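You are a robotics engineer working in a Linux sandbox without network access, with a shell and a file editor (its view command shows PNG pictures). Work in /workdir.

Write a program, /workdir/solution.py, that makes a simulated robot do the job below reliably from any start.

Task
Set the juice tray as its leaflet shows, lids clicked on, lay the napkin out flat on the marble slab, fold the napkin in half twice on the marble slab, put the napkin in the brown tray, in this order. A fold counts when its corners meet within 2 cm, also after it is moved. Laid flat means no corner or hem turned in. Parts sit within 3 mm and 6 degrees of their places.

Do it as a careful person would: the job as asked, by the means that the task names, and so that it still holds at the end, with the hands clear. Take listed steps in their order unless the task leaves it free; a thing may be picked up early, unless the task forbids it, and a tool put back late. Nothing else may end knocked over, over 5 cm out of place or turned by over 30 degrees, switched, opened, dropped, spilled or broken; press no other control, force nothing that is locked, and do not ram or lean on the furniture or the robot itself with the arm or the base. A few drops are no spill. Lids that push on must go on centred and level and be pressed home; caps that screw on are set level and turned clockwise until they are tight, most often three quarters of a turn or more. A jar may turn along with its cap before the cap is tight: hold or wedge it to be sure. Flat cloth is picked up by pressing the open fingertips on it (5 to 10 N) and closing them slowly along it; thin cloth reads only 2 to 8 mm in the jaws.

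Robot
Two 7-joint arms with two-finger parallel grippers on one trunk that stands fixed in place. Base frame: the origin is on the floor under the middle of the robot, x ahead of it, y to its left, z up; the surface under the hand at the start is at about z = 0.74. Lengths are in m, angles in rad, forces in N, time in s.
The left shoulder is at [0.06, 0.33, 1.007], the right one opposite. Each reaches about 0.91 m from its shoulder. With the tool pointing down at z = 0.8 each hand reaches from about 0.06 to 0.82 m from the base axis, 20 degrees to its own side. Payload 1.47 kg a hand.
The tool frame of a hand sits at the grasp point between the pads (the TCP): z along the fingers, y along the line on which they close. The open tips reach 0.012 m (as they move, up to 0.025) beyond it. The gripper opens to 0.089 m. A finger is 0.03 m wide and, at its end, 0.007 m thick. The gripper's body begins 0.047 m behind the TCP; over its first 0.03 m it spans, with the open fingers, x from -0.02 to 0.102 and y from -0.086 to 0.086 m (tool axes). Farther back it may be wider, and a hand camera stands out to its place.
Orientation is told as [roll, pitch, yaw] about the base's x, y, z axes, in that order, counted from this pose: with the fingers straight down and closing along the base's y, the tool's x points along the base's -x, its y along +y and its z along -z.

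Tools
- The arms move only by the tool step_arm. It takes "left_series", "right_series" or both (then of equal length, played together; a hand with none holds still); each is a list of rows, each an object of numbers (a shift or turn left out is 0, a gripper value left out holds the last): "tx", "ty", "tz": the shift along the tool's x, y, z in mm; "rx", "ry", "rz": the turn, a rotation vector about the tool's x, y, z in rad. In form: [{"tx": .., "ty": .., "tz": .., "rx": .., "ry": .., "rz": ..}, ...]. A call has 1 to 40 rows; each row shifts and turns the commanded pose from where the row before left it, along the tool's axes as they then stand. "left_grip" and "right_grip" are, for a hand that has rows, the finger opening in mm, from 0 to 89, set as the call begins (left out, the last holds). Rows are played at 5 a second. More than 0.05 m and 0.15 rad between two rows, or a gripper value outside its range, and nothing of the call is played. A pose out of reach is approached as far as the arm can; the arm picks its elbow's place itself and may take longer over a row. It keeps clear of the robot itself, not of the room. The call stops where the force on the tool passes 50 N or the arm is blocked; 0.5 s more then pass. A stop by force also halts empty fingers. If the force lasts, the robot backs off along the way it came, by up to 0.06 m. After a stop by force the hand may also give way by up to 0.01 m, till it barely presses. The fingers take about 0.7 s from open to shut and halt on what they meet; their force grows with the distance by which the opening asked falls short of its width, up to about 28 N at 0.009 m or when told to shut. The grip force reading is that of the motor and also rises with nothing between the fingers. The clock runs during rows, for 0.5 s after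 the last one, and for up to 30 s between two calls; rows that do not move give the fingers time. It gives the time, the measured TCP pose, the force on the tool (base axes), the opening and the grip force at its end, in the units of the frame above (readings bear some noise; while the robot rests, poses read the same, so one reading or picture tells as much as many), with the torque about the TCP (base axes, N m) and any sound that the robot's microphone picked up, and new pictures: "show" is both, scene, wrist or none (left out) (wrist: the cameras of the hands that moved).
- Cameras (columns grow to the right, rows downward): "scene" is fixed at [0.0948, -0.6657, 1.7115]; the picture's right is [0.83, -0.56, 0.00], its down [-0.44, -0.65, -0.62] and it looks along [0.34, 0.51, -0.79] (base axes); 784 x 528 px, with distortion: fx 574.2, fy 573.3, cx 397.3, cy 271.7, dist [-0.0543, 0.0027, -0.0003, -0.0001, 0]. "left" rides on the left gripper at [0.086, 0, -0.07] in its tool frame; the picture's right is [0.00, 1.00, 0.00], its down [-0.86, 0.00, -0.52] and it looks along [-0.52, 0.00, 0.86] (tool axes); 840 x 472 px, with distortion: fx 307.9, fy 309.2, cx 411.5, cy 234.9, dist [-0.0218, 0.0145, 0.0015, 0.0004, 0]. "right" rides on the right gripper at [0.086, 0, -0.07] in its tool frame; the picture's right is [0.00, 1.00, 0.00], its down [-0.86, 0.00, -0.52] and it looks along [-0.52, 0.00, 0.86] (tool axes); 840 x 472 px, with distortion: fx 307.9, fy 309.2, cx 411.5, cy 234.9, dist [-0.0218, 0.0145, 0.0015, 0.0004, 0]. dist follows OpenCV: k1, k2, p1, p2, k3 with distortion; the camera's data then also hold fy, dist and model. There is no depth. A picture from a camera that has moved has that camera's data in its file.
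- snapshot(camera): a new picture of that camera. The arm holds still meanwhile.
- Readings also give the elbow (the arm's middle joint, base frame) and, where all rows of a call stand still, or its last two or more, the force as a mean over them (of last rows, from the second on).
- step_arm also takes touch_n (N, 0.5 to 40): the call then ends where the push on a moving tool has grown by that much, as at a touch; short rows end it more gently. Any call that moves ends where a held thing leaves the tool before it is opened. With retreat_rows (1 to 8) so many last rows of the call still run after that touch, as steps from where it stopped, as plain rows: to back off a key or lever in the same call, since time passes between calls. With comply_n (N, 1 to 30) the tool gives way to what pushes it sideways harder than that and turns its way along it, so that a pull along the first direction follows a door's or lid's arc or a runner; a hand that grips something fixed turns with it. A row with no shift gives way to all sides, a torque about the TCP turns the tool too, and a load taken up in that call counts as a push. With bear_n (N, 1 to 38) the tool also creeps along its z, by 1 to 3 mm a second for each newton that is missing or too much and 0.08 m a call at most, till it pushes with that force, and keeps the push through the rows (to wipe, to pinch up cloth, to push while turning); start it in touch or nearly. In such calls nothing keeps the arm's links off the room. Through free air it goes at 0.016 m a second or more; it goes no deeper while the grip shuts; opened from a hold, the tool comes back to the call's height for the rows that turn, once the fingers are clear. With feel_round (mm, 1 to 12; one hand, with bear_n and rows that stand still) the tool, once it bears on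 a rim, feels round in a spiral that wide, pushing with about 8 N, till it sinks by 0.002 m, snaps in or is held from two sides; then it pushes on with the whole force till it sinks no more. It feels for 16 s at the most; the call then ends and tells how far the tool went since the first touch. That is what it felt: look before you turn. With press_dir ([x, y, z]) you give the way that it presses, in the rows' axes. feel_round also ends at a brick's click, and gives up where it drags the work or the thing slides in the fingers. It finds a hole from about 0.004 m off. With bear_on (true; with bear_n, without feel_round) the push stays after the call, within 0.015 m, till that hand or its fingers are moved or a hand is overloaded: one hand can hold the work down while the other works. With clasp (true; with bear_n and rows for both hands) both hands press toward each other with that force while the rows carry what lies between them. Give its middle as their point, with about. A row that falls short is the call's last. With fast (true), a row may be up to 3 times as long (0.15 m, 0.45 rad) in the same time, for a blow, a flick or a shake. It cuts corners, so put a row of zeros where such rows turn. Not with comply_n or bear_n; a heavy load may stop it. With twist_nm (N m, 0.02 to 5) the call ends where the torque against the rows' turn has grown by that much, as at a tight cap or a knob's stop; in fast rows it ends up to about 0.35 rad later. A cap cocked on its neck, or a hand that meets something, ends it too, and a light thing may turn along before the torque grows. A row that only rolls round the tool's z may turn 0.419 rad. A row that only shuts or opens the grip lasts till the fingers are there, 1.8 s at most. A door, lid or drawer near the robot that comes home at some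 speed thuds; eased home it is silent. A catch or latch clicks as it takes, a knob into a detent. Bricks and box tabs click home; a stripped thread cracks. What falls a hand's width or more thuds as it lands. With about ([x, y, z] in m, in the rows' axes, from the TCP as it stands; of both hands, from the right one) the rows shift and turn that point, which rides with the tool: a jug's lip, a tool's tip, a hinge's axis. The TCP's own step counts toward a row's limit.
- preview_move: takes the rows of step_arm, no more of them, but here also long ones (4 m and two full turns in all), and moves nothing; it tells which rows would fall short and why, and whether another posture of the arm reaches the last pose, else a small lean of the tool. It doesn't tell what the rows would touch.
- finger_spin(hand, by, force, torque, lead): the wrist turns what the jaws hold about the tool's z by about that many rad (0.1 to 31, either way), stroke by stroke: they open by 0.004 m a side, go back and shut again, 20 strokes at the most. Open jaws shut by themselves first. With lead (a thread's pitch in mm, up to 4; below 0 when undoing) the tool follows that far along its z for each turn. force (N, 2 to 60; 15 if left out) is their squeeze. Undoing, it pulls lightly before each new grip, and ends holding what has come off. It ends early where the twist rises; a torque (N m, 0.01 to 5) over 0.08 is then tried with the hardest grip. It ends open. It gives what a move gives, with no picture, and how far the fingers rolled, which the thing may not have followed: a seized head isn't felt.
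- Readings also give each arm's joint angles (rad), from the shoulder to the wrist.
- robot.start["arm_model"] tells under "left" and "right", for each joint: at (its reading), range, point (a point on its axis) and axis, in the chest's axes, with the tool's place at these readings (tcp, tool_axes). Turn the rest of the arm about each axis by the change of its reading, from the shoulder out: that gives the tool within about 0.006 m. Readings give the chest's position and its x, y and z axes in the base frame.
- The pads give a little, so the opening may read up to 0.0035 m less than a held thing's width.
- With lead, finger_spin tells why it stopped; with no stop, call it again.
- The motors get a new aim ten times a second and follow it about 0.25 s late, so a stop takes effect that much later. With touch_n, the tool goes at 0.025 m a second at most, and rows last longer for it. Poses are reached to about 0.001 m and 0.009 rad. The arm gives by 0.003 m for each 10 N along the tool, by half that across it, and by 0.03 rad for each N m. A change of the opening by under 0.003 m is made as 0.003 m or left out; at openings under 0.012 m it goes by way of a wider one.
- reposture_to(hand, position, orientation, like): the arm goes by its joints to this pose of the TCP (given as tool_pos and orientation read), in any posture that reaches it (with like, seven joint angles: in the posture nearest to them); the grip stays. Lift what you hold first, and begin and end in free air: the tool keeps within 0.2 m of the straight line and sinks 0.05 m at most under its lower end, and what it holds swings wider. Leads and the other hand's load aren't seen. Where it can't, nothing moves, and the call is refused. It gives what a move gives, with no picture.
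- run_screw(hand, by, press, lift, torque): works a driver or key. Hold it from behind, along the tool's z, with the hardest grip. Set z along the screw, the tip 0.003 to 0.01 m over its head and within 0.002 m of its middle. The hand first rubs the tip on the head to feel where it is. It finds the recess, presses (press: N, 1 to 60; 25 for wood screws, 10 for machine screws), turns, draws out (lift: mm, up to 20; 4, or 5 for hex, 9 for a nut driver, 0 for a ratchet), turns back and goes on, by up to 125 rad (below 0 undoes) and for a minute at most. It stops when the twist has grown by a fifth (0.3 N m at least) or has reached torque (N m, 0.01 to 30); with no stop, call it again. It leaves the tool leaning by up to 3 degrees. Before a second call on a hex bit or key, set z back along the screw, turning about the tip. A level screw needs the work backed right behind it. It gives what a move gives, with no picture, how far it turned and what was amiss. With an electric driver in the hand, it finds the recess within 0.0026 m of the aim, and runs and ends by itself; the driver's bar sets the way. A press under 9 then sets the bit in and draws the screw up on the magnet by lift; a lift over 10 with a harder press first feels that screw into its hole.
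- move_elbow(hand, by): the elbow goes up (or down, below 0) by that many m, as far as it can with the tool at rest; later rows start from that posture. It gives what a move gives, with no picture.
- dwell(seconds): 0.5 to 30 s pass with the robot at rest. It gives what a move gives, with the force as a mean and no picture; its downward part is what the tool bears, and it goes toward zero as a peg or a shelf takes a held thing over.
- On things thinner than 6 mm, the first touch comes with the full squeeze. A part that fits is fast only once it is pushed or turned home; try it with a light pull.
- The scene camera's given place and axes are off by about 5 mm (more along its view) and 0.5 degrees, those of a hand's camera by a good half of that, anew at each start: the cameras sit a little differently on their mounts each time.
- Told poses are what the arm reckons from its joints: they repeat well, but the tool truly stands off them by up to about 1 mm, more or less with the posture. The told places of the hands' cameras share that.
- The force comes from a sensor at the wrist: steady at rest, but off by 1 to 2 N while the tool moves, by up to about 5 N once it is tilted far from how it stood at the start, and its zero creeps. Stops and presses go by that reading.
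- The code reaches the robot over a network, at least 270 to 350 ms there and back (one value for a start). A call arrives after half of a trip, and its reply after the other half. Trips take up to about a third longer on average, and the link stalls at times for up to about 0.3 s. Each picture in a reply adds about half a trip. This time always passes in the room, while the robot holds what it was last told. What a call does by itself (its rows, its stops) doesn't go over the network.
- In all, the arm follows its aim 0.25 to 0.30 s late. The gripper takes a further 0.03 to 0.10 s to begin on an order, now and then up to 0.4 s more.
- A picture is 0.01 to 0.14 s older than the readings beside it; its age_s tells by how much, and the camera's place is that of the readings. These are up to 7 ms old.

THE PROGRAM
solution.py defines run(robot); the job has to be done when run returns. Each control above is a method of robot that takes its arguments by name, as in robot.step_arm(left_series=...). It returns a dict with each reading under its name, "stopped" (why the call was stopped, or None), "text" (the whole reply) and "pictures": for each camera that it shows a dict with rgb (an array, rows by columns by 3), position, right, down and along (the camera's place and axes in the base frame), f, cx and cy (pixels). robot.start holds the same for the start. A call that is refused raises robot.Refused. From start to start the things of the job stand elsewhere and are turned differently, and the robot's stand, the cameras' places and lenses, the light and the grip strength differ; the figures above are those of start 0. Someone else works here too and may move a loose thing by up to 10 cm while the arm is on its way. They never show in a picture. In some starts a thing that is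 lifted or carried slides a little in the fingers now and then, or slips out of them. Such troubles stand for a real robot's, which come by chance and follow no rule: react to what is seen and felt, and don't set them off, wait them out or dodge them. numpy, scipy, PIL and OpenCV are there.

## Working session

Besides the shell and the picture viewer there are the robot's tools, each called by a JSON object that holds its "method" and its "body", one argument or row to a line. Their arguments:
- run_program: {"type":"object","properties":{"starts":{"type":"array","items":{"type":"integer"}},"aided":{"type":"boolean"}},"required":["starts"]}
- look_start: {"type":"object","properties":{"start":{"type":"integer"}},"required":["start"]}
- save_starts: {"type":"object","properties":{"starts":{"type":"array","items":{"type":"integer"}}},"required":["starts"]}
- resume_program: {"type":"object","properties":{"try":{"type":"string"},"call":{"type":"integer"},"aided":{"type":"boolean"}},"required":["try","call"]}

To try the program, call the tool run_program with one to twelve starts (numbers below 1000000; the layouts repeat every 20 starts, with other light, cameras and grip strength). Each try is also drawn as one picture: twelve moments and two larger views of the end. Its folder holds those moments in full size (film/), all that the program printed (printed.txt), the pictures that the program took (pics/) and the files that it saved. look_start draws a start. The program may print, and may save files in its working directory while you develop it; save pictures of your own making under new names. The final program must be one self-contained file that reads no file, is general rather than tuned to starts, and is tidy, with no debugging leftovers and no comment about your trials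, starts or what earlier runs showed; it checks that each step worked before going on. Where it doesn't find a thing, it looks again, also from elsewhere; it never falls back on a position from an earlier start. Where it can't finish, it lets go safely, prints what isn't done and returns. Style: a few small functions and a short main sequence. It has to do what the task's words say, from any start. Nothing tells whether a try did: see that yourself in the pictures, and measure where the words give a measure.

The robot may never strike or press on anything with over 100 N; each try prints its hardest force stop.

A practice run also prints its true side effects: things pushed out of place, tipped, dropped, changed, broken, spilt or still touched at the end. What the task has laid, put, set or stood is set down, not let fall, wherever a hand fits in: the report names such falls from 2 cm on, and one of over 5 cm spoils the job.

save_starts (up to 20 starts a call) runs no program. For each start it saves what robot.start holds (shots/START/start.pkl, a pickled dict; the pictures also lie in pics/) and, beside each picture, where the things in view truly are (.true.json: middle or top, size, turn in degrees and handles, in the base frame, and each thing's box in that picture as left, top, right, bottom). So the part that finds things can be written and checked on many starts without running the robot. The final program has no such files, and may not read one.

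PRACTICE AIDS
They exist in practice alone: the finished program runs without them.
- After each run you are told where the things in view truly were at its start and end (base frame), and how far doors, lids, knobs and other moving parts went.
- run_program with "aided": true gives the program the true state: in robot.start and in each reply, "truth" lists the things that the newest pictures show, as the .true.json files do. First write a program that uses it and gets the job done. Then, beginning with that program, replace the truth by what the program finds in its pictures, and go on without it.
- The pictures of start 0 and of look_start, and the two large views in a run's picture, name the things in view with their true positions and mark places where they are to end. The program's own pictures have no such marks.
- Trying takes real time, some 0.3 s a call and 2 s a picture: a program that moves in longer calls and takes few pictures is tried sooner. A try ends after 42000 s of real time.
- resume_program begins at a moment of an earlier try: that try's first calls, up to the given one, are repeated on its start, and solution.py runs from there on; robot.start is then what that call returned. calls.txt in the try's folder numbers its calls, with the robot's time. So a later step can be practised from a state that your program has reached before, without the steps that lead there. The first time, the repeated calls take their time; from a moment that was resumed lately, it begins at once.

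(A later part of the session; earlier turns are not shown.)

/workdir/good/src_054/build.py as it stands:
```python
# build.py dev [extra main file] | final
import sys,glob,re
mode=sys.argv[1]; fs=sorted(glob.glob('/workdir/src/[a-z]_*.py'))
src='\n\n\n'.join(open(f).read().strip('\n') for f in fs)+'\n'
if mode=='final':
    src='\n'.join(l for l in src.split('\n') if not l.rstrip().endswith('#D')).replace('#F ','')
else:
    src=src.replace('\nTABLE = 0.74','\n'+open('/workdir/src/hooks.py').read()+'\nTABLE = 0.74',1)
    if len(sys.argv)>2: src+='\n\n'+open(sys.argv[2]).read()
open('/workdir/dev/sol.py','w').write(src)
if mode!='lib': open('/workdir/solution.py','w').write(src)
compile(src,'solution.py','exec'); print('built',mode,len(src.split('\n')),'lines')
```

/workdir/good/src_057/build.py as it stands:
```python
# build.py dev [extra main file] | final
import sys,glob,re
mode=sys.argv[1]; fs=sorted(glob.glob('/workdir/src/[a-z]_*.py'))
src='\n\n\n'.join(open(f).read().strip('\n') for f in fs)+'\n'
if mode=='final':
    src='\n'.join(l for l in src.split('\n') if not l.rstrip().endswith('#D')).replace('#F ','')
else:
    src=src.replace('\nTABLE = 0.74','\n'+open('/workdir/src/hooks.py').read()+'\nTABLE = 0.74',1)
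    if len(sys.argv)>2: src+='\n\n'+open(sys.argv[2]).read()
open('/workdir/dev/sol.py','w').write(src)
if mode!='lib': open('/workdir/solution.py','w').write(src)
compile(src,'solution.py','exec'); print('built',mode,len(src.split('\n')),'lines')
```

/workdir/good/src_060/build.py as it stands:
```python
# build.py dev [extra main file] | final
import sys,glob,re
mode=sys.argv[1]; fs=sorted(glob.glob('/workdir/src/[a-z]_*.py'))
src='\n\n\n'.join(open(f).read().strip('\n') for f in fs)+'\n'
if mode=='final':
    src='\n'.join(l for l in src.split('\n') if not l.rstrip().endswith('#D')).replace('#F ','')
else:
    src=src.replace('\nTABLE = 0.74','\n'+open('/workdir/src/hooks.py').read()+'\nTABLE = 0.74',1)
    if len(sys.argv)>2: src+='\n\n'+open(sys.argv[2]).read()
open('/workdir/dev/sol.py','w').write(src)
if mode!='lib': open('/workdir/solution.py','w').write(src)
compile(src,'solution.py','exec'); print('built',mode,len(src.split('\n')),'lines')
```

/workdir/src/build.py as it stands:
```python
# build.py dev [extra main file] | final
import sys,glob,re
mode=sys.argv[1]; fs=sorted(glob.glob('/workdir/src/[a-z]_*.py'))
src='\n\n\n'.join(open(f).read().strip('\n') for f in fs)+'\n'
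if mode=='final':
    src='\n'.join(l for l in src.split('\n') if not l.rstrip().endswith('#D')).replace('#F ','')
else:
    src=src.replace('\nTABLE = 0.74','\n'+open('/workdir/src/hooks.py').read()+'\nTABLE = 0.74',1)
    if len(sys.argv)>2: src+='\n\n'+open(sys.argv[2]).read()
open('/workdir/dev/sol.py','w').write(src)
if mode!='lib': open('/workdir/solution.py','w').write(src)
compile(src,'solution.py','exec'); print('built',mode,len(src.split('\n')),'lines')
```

```bash
cd /workdir && python src/build.py dev
```

```text
built dev 1484 lines
```

{"method": "run_program", "body": {
  "starts": [92,93,94,95,96,97,98,99,100,101,102,103],
  "aided": true
}}

```text
start 92: the program ran to its end; ended at 684 s after 351 calls; force stops 0; side effects: none; picture: runs/066_start92/film.png
truly, at the start (base frame, m): white spice shaker middle [0.356, -0.357, 0.767], turned -60.0 degrees; green juice cup middle [0.335, 0.039, 0.783], turned 72.0 degrees; steel straw middle [0.445, -0.33, 0.82], turned -114.0 degrees; orange juice cup middle [0.334, -0.077, 0.782], turned -90.0 degrees; steel straw middle [0.486, -0.348, 0.82], turned -114.0 degrees; green cup lid middle [0.354, -0.274, 0.754], turned -89.0 degrees; orange cup lid middle [0.33, -0.191, 0.754], turned -11.0 degrees; napkin middle [0.638, 0.246, 0.759], its own corners [[0.727, 0.285, 0.742], [0.708, 0.188, 0.741], [0.585, 0.112, 0.763], [0.561, 0.339, 0.741]], 39% lying open; marble slab top [0.465, 0.225, 0.74], turned -90.0 degrees; brown tray top [0.515, -0.064, 0.746], turned -89.0 degrees; brown tray middle [0.516, -0.119, 0.751], turned -89.0 degrees; steel straw holder middle [0.466, -0.339, 0.762], turned -114.0 degrees; black pulp beaker middle [0.355, -0.422, 0.767], turned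 -90.0 degrees; green pusher middle [0.52, -0.46, 0.781], turned -90.0 degrees; green froth sieve middle [0.44, -0.455, 0.752], turned -90.0 degrees; clear shot beaker middle [0.355, -0.507, 0.767], turned -90.0 degrees
truly, at the end (base frame, m): white spice shaker middle [0.518, -0.22, 0.773], turned 26.0 degrees; green juice cup middle [0.582, -0.22, 0.788], turned 34.0 degrees; steel straw middle [0.582, -0.221, 0.822], turned -102.0 degrees; orange juice cup middle [0.45, -0.222, 0.788], turned -118.0 degrees; steel straw middle [0.45, -0.221, 0.822], turned -90.0 degrees; green cup lid middle [0.582, -0.22, 0.839], turned 31.0 degrees; orange cup lid middle [0.45, -0.222, 0.839], turned -157.0 degrees; napkin middle [0.511, -0.057, 0.749], its own corners [[0.444, 0.008, 0.748], [0.445, 0.006, 0.747], [0.448, 0.008, 0.747], [0.447, 0.006, 0.749]], 27% lying open; marble slab top [0.465, 0.225, 0.74], turned -90.0 degrees; brown tray top [0.515, -0.064, 0.746], turned -89.0 degrees; clear shot beaker middle [0.355, -0.507, 0.767], turned -90.0 degrees; black pulp beaker middle [0.355, -0.422, 0.767], turned -90.0 degrees; clear juicing bowl middle [0.38, -0.65, 0.767], turned -90.0 degrees; green froth sieve middle [0.44, -0.455, 0.752], turned -90.0 degrees; orange shaft seal middle [0.455, -0.535, 0.746], turned -90.0 degrees; green pusher middle [0.52, -0.46, 0.781], turned -90.0 degrees
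The tray is set and the folded napkin lies in it.

start 93: the program ran to its end; ended at 683 s after 339 calls; force stops 0; side effects: none; picture: runs/066_start93/film.png
truly, at the start (base frame, m): white spice shaker middle [0.44, -0.41, 0.767], turned -24.0 degrees; green juice cup middle [0.353, -0.019, 0.783], turned 37.0 degrees; steel straw middle [0.564, -0.398, 0.82], turned -103.0 degrees; orange juice cup middle [0.343, -0.107, 0.782], turned -97.0 degrees; steel straw middle [0.606, -0.408, 0.82], turned -103.0 degrees; green cup lid middle [0.344, -0.377, 0.754], turned -13.0 degrees; orange cup lid middle [0.351, -0.26, 0.754], turned -86.0 degrees; napkin middle [0.664, 0.198, 0.757], its own corners [[0.756, 0.261, 0.744], [0.77, 0.177, 0.747], [0.667, 0.067, 0.777], [0.562, 0.25, 0.741]], 37% lying open; marble slab top [0.465, 0.175, 0.74], turned -90.0 degrees; brown tray top [0.545, -0.135, 0.746], turned -90.0 degrees; clear shot beaker middle [0.355, -0.557, 0.767], turned -90.0 degrees; clear juicing bowl middle [0.38, -0.7, 0.767], turned -90.0 degrees; black pulp beaker middle [0.355, -0.472, 0.767], turned -90.0 degrees; orange shaft seal middle [0.455, -0.585, 0.746], turned -90.0 degrees; white wiper cage middle [0.37, -0.855, 0.771], turned -70.0 degrees; green froth sieve middle [0.44, -0.505, 0.752], turned -90.0 degrees
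truly, at the end (base frame, m): white spice shaker middle [0.545, -0.291, 0.773], turned -159.0 degrees; green juice cup middle [0.61, -0.291, 0.788], turned -5.0 degrees; steel straw middle [0.477, -0.292, 0.823], turned -65.0 degrees; orange juice cup middle [0.478, -0.292, 0.788], turned -144.0 degrees; steel straw middle [0.609, -0.291, 0.822], turned -88.0 degrees; green cup lid middle [0.61, -0.291, 0.839], turned 67.0 degrees; orange cup lid middle [0.478, -0.292, 0.839], turned -176.0 degrees; napkin middle [0.545, -0.129, 0.749], its own corners [[0.476, -0.062, 0.748], [0.482, -0.067, 0.747], [0.484, -0.065, 0.747], [0.478, -0.066, 0.749]], 27% lying open; marble slab top [0.465, 0.175, 0.74], turned -90.0 degrees; brown tray top [0.545, -0.135, 0.746], turned -90.0 degrees; clear shot beaker middle [0.355, -0.557, 0.767], turned -90.0 degrees; black pulp beaker middle [0.355, -0.472, 0.767], turned -90.0 degrees; green froth sieve middle [0.44, -0.505, 0.752], turned -90.0 degrees; orange shaft seal middle [0.455, -0.585, 0.746], turned -90.0 degrees; green pusher middle [0.52, -0.51, 0.781], turned -90.0 degrees; clear juicing bowl middle [0.38, -0.7, 0.767], turned -90.0 degrees
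The tray is set and the folded napkin lies in it.

start 94: the program ran to its end; ended at 660 s after 335 calls; force stops 0; side effects: none; picture: runs/066_start94/film.png
truly, at the start (base frame, m): white spice shaker middle [0.311, -0.286, 0.767], turned 95.0 degrees; green juice cup middle [0.276, 0.044, 0.782], turned 133.0 degrees; steel straw middle [0.489, -0.339, 0.82], turned -71.0 degrees; orange juice cup middle [0.262, -0.05, 0.782], turned -130.0 degrees; steel straw middle [0.53, -0.325, 0.82], turned -71.0 degrees; green cup lid middle [0.217, -0.261, 0.754], turned -123.0 degrees; orange cup lid middle [0.267, -0.149, 0.754], turned -83.0 degrees; napkin middle [0.585, 0.291, 0.755], its own corners [[0.648, 0.351, 0.779], [0.697, 0.286, 0.741], [0.615, 0.173, 0.766], [0.47, 0.331, 0.741]], 41% lying open; marble slab top [0.365, 0.275, 0.74], turned -90.0 degrees; brown tray top [0.445, -0.035, 0.746], turned -90.0 degrees; brown tray middle [0.445, -0.09, 0.751], turned -90.0 degrees; steel straw holder middle [0.51, -0.332, 0.762], turned -71.0 degrees; green pusher middle [0.42, -0.41, 0.781], turned -90.0 degrees; leaflet middle [0.723, -0.054, 0.873], turned -81.0 degrees; green froth sieve middle [0.34, -0.405, 0.752], turned -90.0 degrees; black pulp beaker middle [0.255, -0.372, 0.767], turned -90.0 degrees
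truly, at the end (base frame, m): white spice shaker middle [0.445, -0.192, 0.773], turned 1.0 degrees; green juice cup middle [0.509, -0.192, 0.788], turned 90.0 degrees; steel straw middle [0.378, -0.193, 0.822], turned -83.0 degrees; orange juice cup middle [0.378, -0.193, 0.788], turned 171.0 degrees; steel straw middle [0.509, -0.193, 0.822], turned -54.0 degrees; green cup lid middle [0.509, -0.192, 0.839], turned -148.0 degrees; orange cup lid middle [0.378, -0.193, 0.839], turned 165.0 degrees; napkin middle [0.446, -0.028, 0.749], its own corners [[0.379, 0.038, 0.748], [0.38, 0.035, 0.747], [0.384, 0.036, 0.747], [0.378, 0.033, 0.75]], 27% lying open; marble slab top [0.365, 0.275, 0.74], turned -90.0 degrees; brown tray top [0.445, -0.035, 0.746], turned -90.0 degrees; clear juicing bowl middle [0.28, -0.6, 0.767], turned -90.0 degrees; clear shot beaker middle [0.255, -0.457, 0.767], turned -90.0 degrees; orange shaft seal middle [0.355, -0.485, 0.746], turned -90.0 degrees; green pusher middle [0.42, -0.41, 0.781], turned -90.0 degrees; green froth sieve middle [0.34, -0.405, 0.752], turned -90.0 degrees; red juicer base middle [0.465, -0.635, 0.805], turned -90.0 degrees
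The tray is set and the folded napkin lies in it.

start 95: the program ran to its end; ended at 713 s after 337 calls; force stops 0; side effects: none; picture: runs/066_start95/film.png
truly, at the start (base frame, m): white spice shaker middle [0.505, -0.441, 0.767], turned 113.0 degrees; green juice cup middle [0.383, -0.034, 0.782], turned -99.0 degrees; steel straw middle [0.601, -0.429, 0.82], turned -82.0 degrees; orange juice cup middle [0.399, -0.115, 0.782], turned 3.0 degrees; steel straw middle [0.645, -0.423, 0.82], turned -82.0 degrees; green cup lid middle [0.423, -0.346, 0.754], turned -79.0 degrees; orange cup lid middle [0.414, -0.206, 0.754], turned 169.0 degrees; napkin middle [0.783, 0.226, 0.756], its own corners [[0.875, 0.277, 0.749], [0.891, 0.218, 0.754], [0.746, 0.089, 0.783], [0.693, 0.288, 0.741]], 38% lying open; marble slab top [0.515, 0.175, 0.74], turned -90.0 degrees; brown tray top [0.595, -0.135, 0.746], turned -90.0 degrees; clear shot beaker middle [0.405, -0.557, 0.767], turned -90.0 degrees; clear juicing bowl middle [0.43, -0.7, 0.767], turned -90.0 degrees; black pulp beaker middle [0.405, -0.472, 0.767], turned -90.0 degrees; white wiper cage middle [0.42, -0.855, 0.771], turned -70.0 degrees; orange shaft seal middle [0.505, -0.585, 0.746], turned -90.0 degrees; green froth sieve middle [0.49, -0.505, 0.752], turned -90.0 degrees
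truly, at the end (base frame, m): white spice shaker middle [0.594, -0.292, 0.773], turned -170.0 degrees; green juice cup middle [0.66, -0.292, 0.788], turned -139.0 degrees; steel straw middle [0.527, -0.292, 0.823], turned -90.0 degrees; orange juice cup middle [0.528, -0.292, 0.788], turned -100.0 degrees; steel straw middle [0.659, -0.292, 0.823], turned -71.0 degrees; green cup lid middle [0.66, -0.292, 0.839], turned 51.0 degrees; orange cup lid middle [0.528, -0.292, 0.839], turned 87.0 degrees; napkin middle [0.594, -0.128, 0.749], its own corners [[0.526, -0.064, 0.748], [0.528, -0.063, 0.747], [0.532, -0.063, 0.747], [0.526, -0.068, 0.75]], 27% lying open; marble slab top [0.515, 0.175, 0.74], turned -90.0 degrees; brown tray top [0.595, -0.135, 0.746], turned -90.0 degrees; clear shot beaker middle [0.405, -0.557, 0.767], turned -90.0 degrees; black pulp beaker middle [0.405, -0.472, 0.767], turned -90.0 degrees; green froth sieve middle [0.49, -0.505, 0.752], turned -90.0 degrees; orange shaft seal middle [0.505, -0.585, 0.746], turned -90.0 degrees; green pusher middle [0.57, -0.51, 0.781], turned -90.0 degrees; steel straw holder middle [0.623, -0.426, 0.762], turned -82.0 degrees
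The tray is set and the folded napkin lies in it.

start 96: the program ran to its end; ended at 783 s after 383 calls; force stops 0; side effects: none; picture: runs/066_start96/film.png
truly, at the start (base frame, m): white spice shaker middle [0.44, -0.212, 0.767], turned -19.0 degrees; green juice cup middle [0.398, 0.044, 0.783], turned -109.0 degrees; steel straw middle [0.576, -0.383, 0.82], turned -86.0 degrees; orange juice cup middle [0.415, -0.127, 0.782], turned -101.0 degrees; steel straw middle [0.62, -0.38, 0.82], turned -86.0 degrees; green cup lid middle [0.423, -0.334, 0.754], turned -159.0 degrees; orange cup lid middle [0.371, -0.208, 0.754], turned -172.0 degrees; napkin middle [0.693, 0.266, 0.758], its own corners [[0.789, 0.308, 0.741], [0.781, 0.22, 0.744], [0.692, 0.14, 0.769], [0.598, 0.315, 0.741]], 34% lying open; marble slab top [0.515, 0.225, 0.74], turned -90.0 degrees; brown tray top [0.595, -0.085, 0.746], turned -90.0 degrees; clear juicing bowl middle [0.43, -0.65, 0.767], turned -90.0 degrees; clear shot beaker middle [0.405, -0.507, 0.767], turned -90.0 degrees; white wiper cage middle [0.42, -0.805, 0.771], turned -70.0 degrees; black pulp beaker middle [0.405, -0.422, 0.767], turned -90.0 degrees; orange shaft seal middle [0.505, -0.535, 0.746], turned -90.0 degrees; green froth sieve middle [0.49, -0.455, 0.752], turned -90.0 degrees
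truly, at the end (base frame, m): white spice shaker middle [0.595, -0.243, 0.773], turned 3.0 degrees; green juice cup middle [0.662, -0.241, 0.788], turned -149.0 degrees; steel straw middle [0.527, -0.241, 0.822], turned -93.0 degrees; orange juice cup middle [0.528, -0.242, 0.788], turned -122.0 degrees; steel straw middle [0.661, -0.24, 0.822], turned -11.0 degrees; green cup lid middle [0.662, -0.241, 0.839], turned -55.0 degrees; orange cup lid middle [0.528, -0.242, 0.839], turned 133.0 degrees; napkin middle [0.598, -0.083, 0.749], its own corners [[0.528, -0.02, 0.747], [0.532, -0.019, 0.747], [0.535, -0.018, 0.747], [0.529, -0.024, 0.749]], 26% lying open; marble slab top [0.515, 0.225, 0.74], turned -90.0 degrees; brown tray top [0.595, -0.085, 0.746], turned -90.0 degrees; clear shot beaker middle [0.405, -0.507, 0.767], turned -90.0 degrees; black pulp beaker middle [0.405, -0.422, 0.767], turned -90.0 degrees; clear juicing bowl middle [0.43, -0.65, 0.767], turned -90.0 degrees; green froth sieve middle [0.49, -0.455, 0.752], turned -90.0 degrees; orange shaft seal middle [0.505, -0.535, 0.746], turned -90.0 degrees; green pusher middle [0.57, -0.46, 0.781], turned -90.0 degrees
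The second straw slipped out of the fingers.
The tray is set and the folded napkin lies in it.

start 97: the program ran to its end; ended at 683 s after 358 calls; force stops 0; side effects: none; picture: runs/066_start97/film.png
truly, at the start (base frame, m): white spice shaker middle [0.563, -0.33, 0.767], turned 88.0 degrees; green juice cup middle [0.329, 0.016, 0.782], turned 157.0 degrees; steel straw middle [0.421, -0.375, 0.82], turned -96.0 degrees; orange juice cup middle [0.291, -0.068, 0.782], turned -90.0 degrees; steel straw middle [0.465, -0.38, 0.82], turned -96.0 degrees; green cup lid middle [0.28, -0.319, 0.754], turned -127.0 degrees; orange cup lid middle [0.292, -0.17, 0.754], turned -81.0 degrees; napkin middle [0.57, 0.245, 0.76], its own corners [[0.656, 0.278, 0.747], [0.656, 0.194, 0.741], [0.536, 0.118, 0.786], [0.477, 0.325, 0.741]], 39% lying open; marble slab top [0.415, 0.225, 0.74], turned -90.0 degrees; brown tray top [0.495, -0.085, 0.746], turned -90.0 degrees; brown tray middle [0.495, -0.14, 0.751], turned -90.0 degrees; steel straw holder middle [0.443, -0.378, 0.762], turned -96.0 degrees; black pulp beaker middle [0.305, -0.422, 0.767], turned -90.0 degrees; green pusher middle [0.47, -0.46, 0.781], turned -90.0 degrees; green froth sieve middle [0.39, -0.455, 0.752], turned -90.0 degrees; red feed hopper middle [0.565, -0.475, 0.76], turned -90.0 degrees
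truly, at the end (base frame, m): white spice shaker middle [0.494, -0.242, 0.773], turned 62.0 degrees; green juice cup middle [0.558, -0.243, 0.788], turned 114.0 degrees; steel straw middle [0.426, -0.243, 0.823], turned -82.0 degrees; orange juice cup middle [0.427, -0.243, 0.788], turned -141.0 degrees; steel straw middle [0.558, -0.243, 0.822], turned -79.0 degrees; green cup lid middle [0.558, -0.243, 0.839], turned -134.0 degrees; orange cup lid middle [0.427, -0.243, 0.839], turned -126.0 degrees; napkin middle [0.496, -0.078, 0.749], its own corners [[0.429, -0.014, 0.748], [0.432, -0.014, 0.747], [0.435, -0.013, 0.747], [0.429, -0.016, 0.749]], 27% lying open; marble slab top [0.415, 0.225, 0.74], turned -90.0 degrees; brown tray top [0.494, -0.085, 0.746], turned -90.0 degrees; clear shot beaker middle [0.305, -0.507, 0.767], turned -90.0 degrees; black pulp beaker middle [0.305, -0.422, 0.767], turned -90.0 degrees; green froth sieve middle [0.39, -0.455, 0.752], turned -90.0 degrees; orange shaft seal middle [0.405, -0.535, 0.746], turned -90.0 degrees; green pusher middle [0.47, -0.46, 0.781], turned -90.0 degrees; clear juicing bowl middle [0.33, -0.65, 0.767], turned -90.0 degrees
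The green cup slipped out of the fingers.
The tray is set and the folded napkin lies in it.

start 98: the program ran to its end; ended at 686 s after 322 calls; force stops 0; side effects: none; picture: runs/066_start98/film.png
truly, at the start (base frame, m): white spice shaker middle [0.394, -0.34, 0.767], turned -109.0 degrees; green juice cup middle [0.386, -0.02, 0.782], turned -177.0 degrees; steel straw middle [0.623, -0.357, 0.82], turned -74.0 degrees; orange juice cup middle [0.323, -0.103, 0.782], turned -36.0 degrees; steel straw middle [0.665, -0.344, 0.82], turned -74.0 degrees; green cup lid middle [0.37, -0.275, 0.754], turned -92.0 degrees; orange cup lid middle [0.38, -0.187, 0.754], turned -86.0 degrees; napkin middle [0.673, 0.25, 0.756], its own corners [[0.755, 0.307, 0.764], [0.781, 0.234, 0.741], [0.701, 0.109, 0.746], [0.562, 0.29, 0.741]], 39% lying open; marble slab top [0.465, 0.225, 0.74], turned -90.0 degrees; brown tray top [0.545, -0.085, 0.746], turned -90.0 degrees; clear juicing bowl middle [0.38, -0.65, 0.767], turned -90.0 degrees; clear shot beaker middle [0.355, -0.507, 0.767], turned -90.0 degrees; white wiper cage middle [0.37, -0.805, 0.771], turned -70.0 degrees; orange shaft seal middle [0.455, -0.535, 0.746], turned -90.0 degrees; black pulp beaker middle [0.355, -0.422, 0.767], turned -90.0 degrees; green froth sieve middle [0.44, -0.455, 0.752], turned -90.0 degrees
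truly, at the end (base frame, m): white spice shaker middle [0.545, -0.243, 0.773], turned -156.0 degrees; green juice cup middle [0.611, -0.243, 0.788], turned 157.0 degrees; steel straw middle [0.477, -0.243, 0.823], turned -59.0 degrees; orange juice cup middle [0.478, -0.243, 0.788], turned -64.0 degrees; steel straw middle [0.61, -0.244, 0.823], turned -65.0 degrees; green cup lid middle [0.611, -0.243, 0.839], turned 72.0 degrees; orange cup lid middle [0.478, -0.243, 0.839], turned -165.0 degrees; napkin middle [0.542, -0.082, 0.749], its own corners [[0.475, -0.016, 0.748], [0.478, -0.018, 0.747], [0.481, -0.016, 0.747], [0.479, -0.021, 0.749]], 25% lying open; marble slab top [0.465, 0.225, 0.74], turned -90.0 degrees; brown tray top [0.545, -0.085, 0.746], turned -90.0 degrees; clear shot beaker middle [0.355, -0.507, 0.767], turned -90.0 degrees; black pulp beaker middle [0.355, -0.422, 0.767], turned -90.0 degrees; clear juicing bowl middle [0.38, -0.65, 0.767], turned -90.0 degrees; green froth sieve middle [0.44, -0.455, 0.752], turned -90.0 degrees; orange shaft seal middle [0.455, -0.535, 0.746], turned -90.0 degrees; green pusher middle [0.52, -0.46, 0.781], turned -90.0 degrees
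The tray is set and the folded napkin lies in it.

start 99: the program ran to its end; ended at 660 s after 324 calls; force stops 0; side effects: none; picture: runs/066_start99/film.png
truly, at the start (base frame, m): white spice shaker middle [0.657, -0.392, 0.767], turned 47.0 degrees; green juice cup middle [0.288, 0.044, 0.783], turned 173.0 degrees; steel straw middle [0.436, -0.344, 0.82], turned -123.0 degrees; orange juice cup middle [0.318, -0.083, 0.782], turned -126.0 degrees; steel straw middle [0.473, -0.368, 0.82], turned -123.0 degrees; green cup lid middle [0.315, -0.275, 0.754], turned -97.0 degrees; orange cup lid middle [0.285, -0.178, 0.754], turned -14.0 degrees; napkin middle [0.655, 0.256, 0.756], its own corners [[0.75, 0.292, 0.743], [0.753, 0.236, 0.743], [0.624, 0.116, 0.779], [0.561, 0.333, 0.741]], 39% lying open; marble slab top [0.415, 0.225, 0.74], turned -90.0 degrees; brown tray top [0.495, -0.085, 0.746], turned -90.0 degrees; steel straw holder middle [0.455, -0.356, 0.762], turned -123.0 degrees; green pusher middle [0.47, -0.46, 0.781], turned -90.0 degrees; brown tray middle [0.495, -0.14, 0.751], turned -90.0 degrees; green froth sieve middle [0.39, -0.455, 0.752], turned -90.0 degrees; black pulp beaker middle [0.305, -0.422, 0.767], turned -90.0 degrees; red feed hopper middle [0.565, -0.475, 0.76], turned -90.0 degrees
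truly, at the end (base frame, m): white spice shaker middle [0.495, -0.241, 0.773], turned -133.0 degrees; green juice cup middle [0.56, -0.242, 0.788], turned 125.0 degrees; steel straw middle [0.429, -0.242, 0.822], turned -130.0 degrees; orange juice cup middle [0.428, -0.242, 0.788], turned -128.0 degrees; steel straw middle [0.56, -0.243, 0.822], turned -100.0 degrees; green cup lid middle [0.56, -0.242, 0.839], turned 0.0 degrees; orange cup lid middle [0.428, -0.242, 0.839], turned -96.0 degrees; napkin middle [0.492, -0.08, 0.749], its own corners [[0.424, -0.013, 0.748], [0.428, -0.017, 0.747], [0.432, -0.016, 0.747], [0.428, -0.017, 0.749]], 27% lying open; marble slab top [0.415, 0.225, 0.74], turned -90.0 degrees; brown tray top [0.495, -0.085, 0.746], turned -90.0 degrees; clear shot beaker middle [0.305, -0.507, 0.767], turned -90.0 degrees; black pulp beaker middle [0.305, -0.422, 0.767], turned -90.0 degrees; green froth sieve middle [0.39, -0.455, 0.752], turned -90.0 degrees; orange shaft seal middle [0.405, -0.535, 0.746], turned -90.0 degrees; green pusher middle [0.47, -0.46, 0.781], turned -90.0 degrees; clear juicing bowl middle [0.33, -0.65, 0.767], turned -90.0 degrees
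The tray is set and the folded napkin lies in it.

start 100: the program ran to its end; ended at 700 s after 337 calls; force stops 0; side effects: none; picture: runs/066_start100/film.png
truly, at the start (base frame, m): white spice shaker middle [0.586, -0.488, 0.767], turned -118.0 degrees; green juice cup middle [0.37, -0.088, 0.782], turned 124.0 degrees; steel straw middle [0.481, -0.467, 0.82], turned -89.0 degrees; orange juice cup middle [0.328, -0.184, 0.782], turned -84.0 degrees; steel straw middle [0.525, -0.466, 0.82], turned -89.0 degrees; green cup lid middle [0.36, -0.432, 0.754], turned -97.0 degrees; orange cup lid middle [0.386, -0.344, 0.754], turned 5.0 degrees; napkin middle [0.685, 0.177, 0.759], its own corners [[0.785, 0.207, 0.744], [0.773, 0.114, 0.741], [0.644, 0.035, 0.741], [0.612, 0.262, 0.741]], 40% lying open; marble slab top [0.465, 0.125, 0.74], turned -90.0 degrees; brown tray top [0.545, -0.185, 0.746], turned -90.0 degrees; clear shot beaker middle [0.355, -0.607, 0.767], turned -90.0 degrees; clear juicing bowl middle [0.38, -0.75, 0.767], turned -90.0 degrees; black pulp beaker middle [0.355, -0.522, 0.767], turned -90.0 degrees; orange shaft seal middle [0.455, -0.635, 0.746], turned -90.0 degrees; green froth sieve middle [0.44, -0.555, 0.752], turned -90.0 degrees; white wiper cage middle [0.37, -0.905, 0.771], turned -70.0 degrees
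truly, at the end (base frame, m): white spice shaker middle [0.543, -0.342, 0.773], turned -126.0 degrees; green juice cup middle [0.609, -0.342, 0.788], turned 84.0 degrees; steel straw middle [0.608, -0.342, 0.823], turned -72.0 degrees; orange juice cup middle [0.478, -0.341, 0.788], turned -116.0 degrees; steel straw middle [0.477, -0.341, 0.822], turned -89.0 degrees; green cup lid middle [0.609, -0.342, 0.839], turned 2.0 degrees; orange cup lid middle [0.478, -0.341, 0.839], turned 148.0 degrees; napkin middle [0.545, -0.183, 0.749], its own corners [[0.479, -0.115, 0.748], [0.48, -0.12, 0.747], [0.484, -0.119, 0.747], [0.482, -0.118, 0.749]], 26% lying open; marble slab top [0.465, 0.125, 0.74], turned -90.0 degrees; brown tray top [0.545, -0.185, 0.746], turned -90.0 degrees; black pulp beaker middle [0.355, -0.522, 0.767], turned -90.0 degrees; clear shot beaker middle [0.355, -0.607, 0.767], turned -90.0 degrees; green froth sieve middle [0.44, -0.555, 0.752], turned -90.0 degrees; green pusher middle [0.52, -0.56, 0.781], turned -90.0 degrees; orange shaft seal middle [0.455, -0.635, 0.746], turned -90.0 degrees; steel straw holder middle [0.503, -0.467, 0.762], turned -89.0 degrees
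The tray is set and the folded napkin lies in it.

start 101: the program ran to its end; ended at 666 s after 332 calls; force stops 0; side effects: none; picture: runs/066_start101/film.png
truly, at the start (base frame, m): white spice shaker middle [0.394, -0.28, 0.767], turned 161.0 degrees; green juice cup middle [0.38, 0.045, 0.782], turned -125.0 degrees; steel straw middle [0.456, -0.309, 0.82], turned -117.0 degrees; orange juice cup middle [0.398, -0.06, 0.782], turned -89.0 degrees; steel straw middle [0.496, -0.329, 0.82], turned -117.0 degrees; green cup lid middle [0.326, -0.241, 0.754], turned 178.0 degrees; orange cup lid middle [0.342, -0.15, 0.754], turned 62.0 degrees; napkin middle [0.705, 0.302, 0.756], its own corners [[0.777, 0.391, 0.746], [0.805, 0.328, 0.747], [0.748, 0.169, 0.741], [0.601, 0.333, 0.741]], 36% lying open; marble slab top [0.465, 0.275, 0.74], turned -90.0 degrees; brown tray top [0.545, -0.035, 0.746], turned -90.0 degrees; black pulp beaker middle [0.355, -0.372, 0.767], turned -90.0 degrees; brown tray middle [0.545, -0.09, 0.751], turned -90.0 degrees; steel straw holder middle [0.476, -0.319, 0.762], turned -117.0 degrees; green froth sieve middle [0.44, -0.405, 0.752], turned -90.0 degrees; green pusher middle [0.52, -0.41, 0.781], turned -90.0 degrees; clear shot beaker middle [0.355, -0.457, 0.767], turned -90.0 degrees
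truly, at the end (base frame, m): white spice shaker middle [0.545, -0.192, 0.773], turned -6.0 degrees; green juice cup middle [0.61, -0.192, 0.788], turned -164.0 degrees; steel straw middle [0.611, -0.192, 0.822], turned -104.0 degrees; orange juice cup middle [0.478, -0.192, 0.788], turned -139.0 degrees; steel straw middle [0.477, -0.192, 0.823], turned -84.0 degrees; green cup lid middle [0.61, -0.192, 0.839], turned 91.0 degrees; orange cup lid middle [0.478, -0.192, 0.839], turned -36.0 degrees; napkin middle [0.547, -0.027, 0.75], its own corners [[0.479, 0.04, 0.748], [0.482, 0.035, 0.747], [0.487, 0.035, 0.747], [0.479, 0.034, 0.749]], 27% lying open; marble slab top [0.465, 0.275, 0.74], turned -90.0 degrees; brown tray top [0.545, -0.035, 0.746], turned -90.0 degrees; clear shot beaker middle [0.355, -0.457, 0.767], turned -90.0 degrees; clear juicing bowl middle [0.38, -0.6, 0.767], turned -90.0 degrees; black pulp beaker middle [0.355, -0.372, 0.767], turned -90.0 degrees; orange shaft seal middle [0.455, -0.485, 0.746], turned -90.0 degrees; green froth sieve middle [0.44, -0.405, 0.752], turned -90.0 degrees; green pusher middle [0.52, -0.41, 0.781], turned -90.0 degrees
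The tray is set and the folded napkin lies in it.

start 102: the program ran to its end; ended at 724 s after 366 calls; force stops 0; side effects: none; picture: runs/066_start102/film.png
truly, at the start (base frame, m): white spice shaker middle [0.531, -0.29, 0.767], turned -88.0 degrees; green juice cup middle [0.402, -0.131, 0.782], turned -83.0 degrees; steel straw middle [0.618, -0.294, 0.82], turned -103.0 degrees; orange juice cup middle [0.4, 0.089, 0.783], turned -121.0 degrees; steel straw middle [0.661, -0.303, 0.82], turned -103.0 degrees; green cup lid middle [0.428, -0.217, 0.754], turned -95.0 degrees; orange cup lid middle [0.401, -0.297, 0.754], turned 176.0 degrees; napkin middle [0.708, 0.332, 0.756], its own corners [[0.807, 0.376, 0.754], [0.805, 0.294, 0.744], [0.66, 0.182, 0.764], [0.615, 0.416, 0.741]], 44% lying open; marble slab top [0.515, 0.275, 0.74], turned -90.0 degrees; brown tray top [0.595, -0.035, 0.746], turned -90.0 degrees; clear juicing bowl middle [0.43, -0.6, 0.767], turned -90.0 degrees; white wiper cage middle [0.42, -0.755, 0.771], turned -70.0 degrees; clear shot beaker middle [0.405, -0.457, 0.767], turned -90.0 degrees; orange shaft seal middle [0.505, -0.485, 0.746], turned -90.0 degrees; black pulp beaker middle [0.405, -0.372, 0.767], turned -90.0 degrees; red juicer base middle [0.615, -0.635, 0.805], turned -90.0 degrees
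truly, at the end (base frame, m): white spice shaker middle [0.595, -0.19, 0.773], turned -168.0 degrees; green juice cup middle [0.661, -0.191, 0.788], turned -91.0 degrees; steel straw middle [0.527, -0.191, 0.823], turned -60.0 degrees; orange juice cup middle [0.528, -0.191, 0.788], turned -157.0 degrees; steel straw middle [0.66, -0.19, 0.823], turned -92.0 degrees; green cup lid middle [0.661, -0.191, 0.839], turned 128.0 degrees; orange cup lid middle [0.528, -0.191, 0.839], turned 104.0 degrees; napkin middle [0.593, -0.028, 0.749], its own corners [[0.525, 0.035, 0.748], [0.527, 0.034, 0.747], [0.526, 0.033, 0.75], [0.527, 0.033, 0.749]], 26% lying open; marble slab top [0.515, 0.275, 0.74], turned -90.0 degrees; brown tray top [0.595, -0.035, 0.746], turned -90.0 degrees; clear shot beaker middle [0.405, -0.457, 0.767], turned -90.0 degrees; clear juicing bowl middle [0.43, -0.6, 0.767], turned -90.0 degrees; black pulp beaker middle [0.405, -0.372, 0.767], turned -90.0 degrees; orange shaft seal middle [0.505, -0.485, 0.746], turned -90.0 degrees; green froth sieve middle [0.49, -0.405, 0.752], turned -90.0 degrees; white wiper cage middle [0.42, -0.755, 0.771], turned -70.0 degrees
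The fingers lost the napkin or did not get it.
The tray is set and the folded napkin lies in it.

start 103: the program ran to its end; ended at 666 s after 321 calls; force stops 0; side effects: none; picture: runs/066_start103/film.png
truly, at the start (base frame, m): white spice shaker middle [0.444, -0.357, 0.767], turned -85.0 degrees; green juice cup middle [0.329, 0.044, 0.783], turned 0.0 degrees; steel straw middle [0.551, -0.393, 0.82], turned -77.0 degrees; orange juice cup middle [0.312, -0.068, 0.782], turned 84.0 degrees; steel straw middle [0.594, -0.383, 0.82], turned -77.0 degrees; green cup lid middle [0.319, -0.308, 0.754], turned 128.0 degrees; orange cup lid middle [0.317, -0.189, 0.754], turned -129.0 degrees; napkin middle [0.658, 0.247, 0.754], its own corners [[0.72, 0.298, 0.768], [0.772, 0.245, 0.742], [0.665, 0.106, 0.776], [0.551, 0.286, 0.749]], 39% lying open; marble slab top [0.415, 0.225, 0.74], turned -90.0 degrees; brown tray top [0.495, -0.085, 0.746], turned -90.0 degrees; brown tray middle [0.495, -0.14, 0.751], turned -90.0 degrees; green pusher middle [0.47, -0.46, 0.781], turned -90.0 degrees; steel straw holder middle [0.573, -0.388, 0.762], turned -77.0 degrees; black pulp beaker middle [0.305, -0.422, 0.767], turned -90.0 degrees; green froth sieve middle [0.39, -0.455, 0.752], turned -90.0 degrees; leaflet middle [0.754, -0.033, 0.873], turned -89.0 degrees
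truly, at the end (base frame, m): white spice shaker middle [0.495, -0.243, 0.773], turned 29.0 degrees; green juice cup middle [0.562, -0.241, 0.788], turned -44.0 degrees; steel straw middle [0.562, -0.241, 0.822], turned -60.0 degrees; orange juice cup middle [0.429, -0.241, 0.788], turned 36.0 degrees; steel straw middle [0.428, -0.242, 0.823], turned -88.0 degrees; green cup lid middle [0.562, -0.241, 0.839], turned -114.0 degrees; orange cup lid middle [0.429, -0.241, 0.839], turned 119.0 degrees; napkin middle [0.499, -0.081, 0.749], its own corners [[0.429, -0.016, 0.748], [0.438, -0.017, 0.747], [0.441, -0.015, 0.747], [0.43, -0.017, 0.749]], 28% lying open; marble slab top [0.415, 0.225, 0.74], turned -90.0 degrees; brown tray top [0.495, -0.085, 0.746], turned -90.0 degrees; clear shot beaker middle [0.305, -0.507, 0.767], turned -90.0 degrees; black pulp beaker middle [0.305, -0.422, 0.767], turned -90.0 degrees; green froth sieve middle [0.39, -0.455, 0.752], turned -90.0 degrees; orange shaft seal middle [0.405, -0.535, 0.746], turned -90.0 degrees; green pusher middle [0.47, -0.46, 0.781], turned -90.0 degrees; clear juicing bowl middle [0.33, -0.65, 0.767], turned -90.0 degrees
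The tray is set and the folded napkin lies in it.
```

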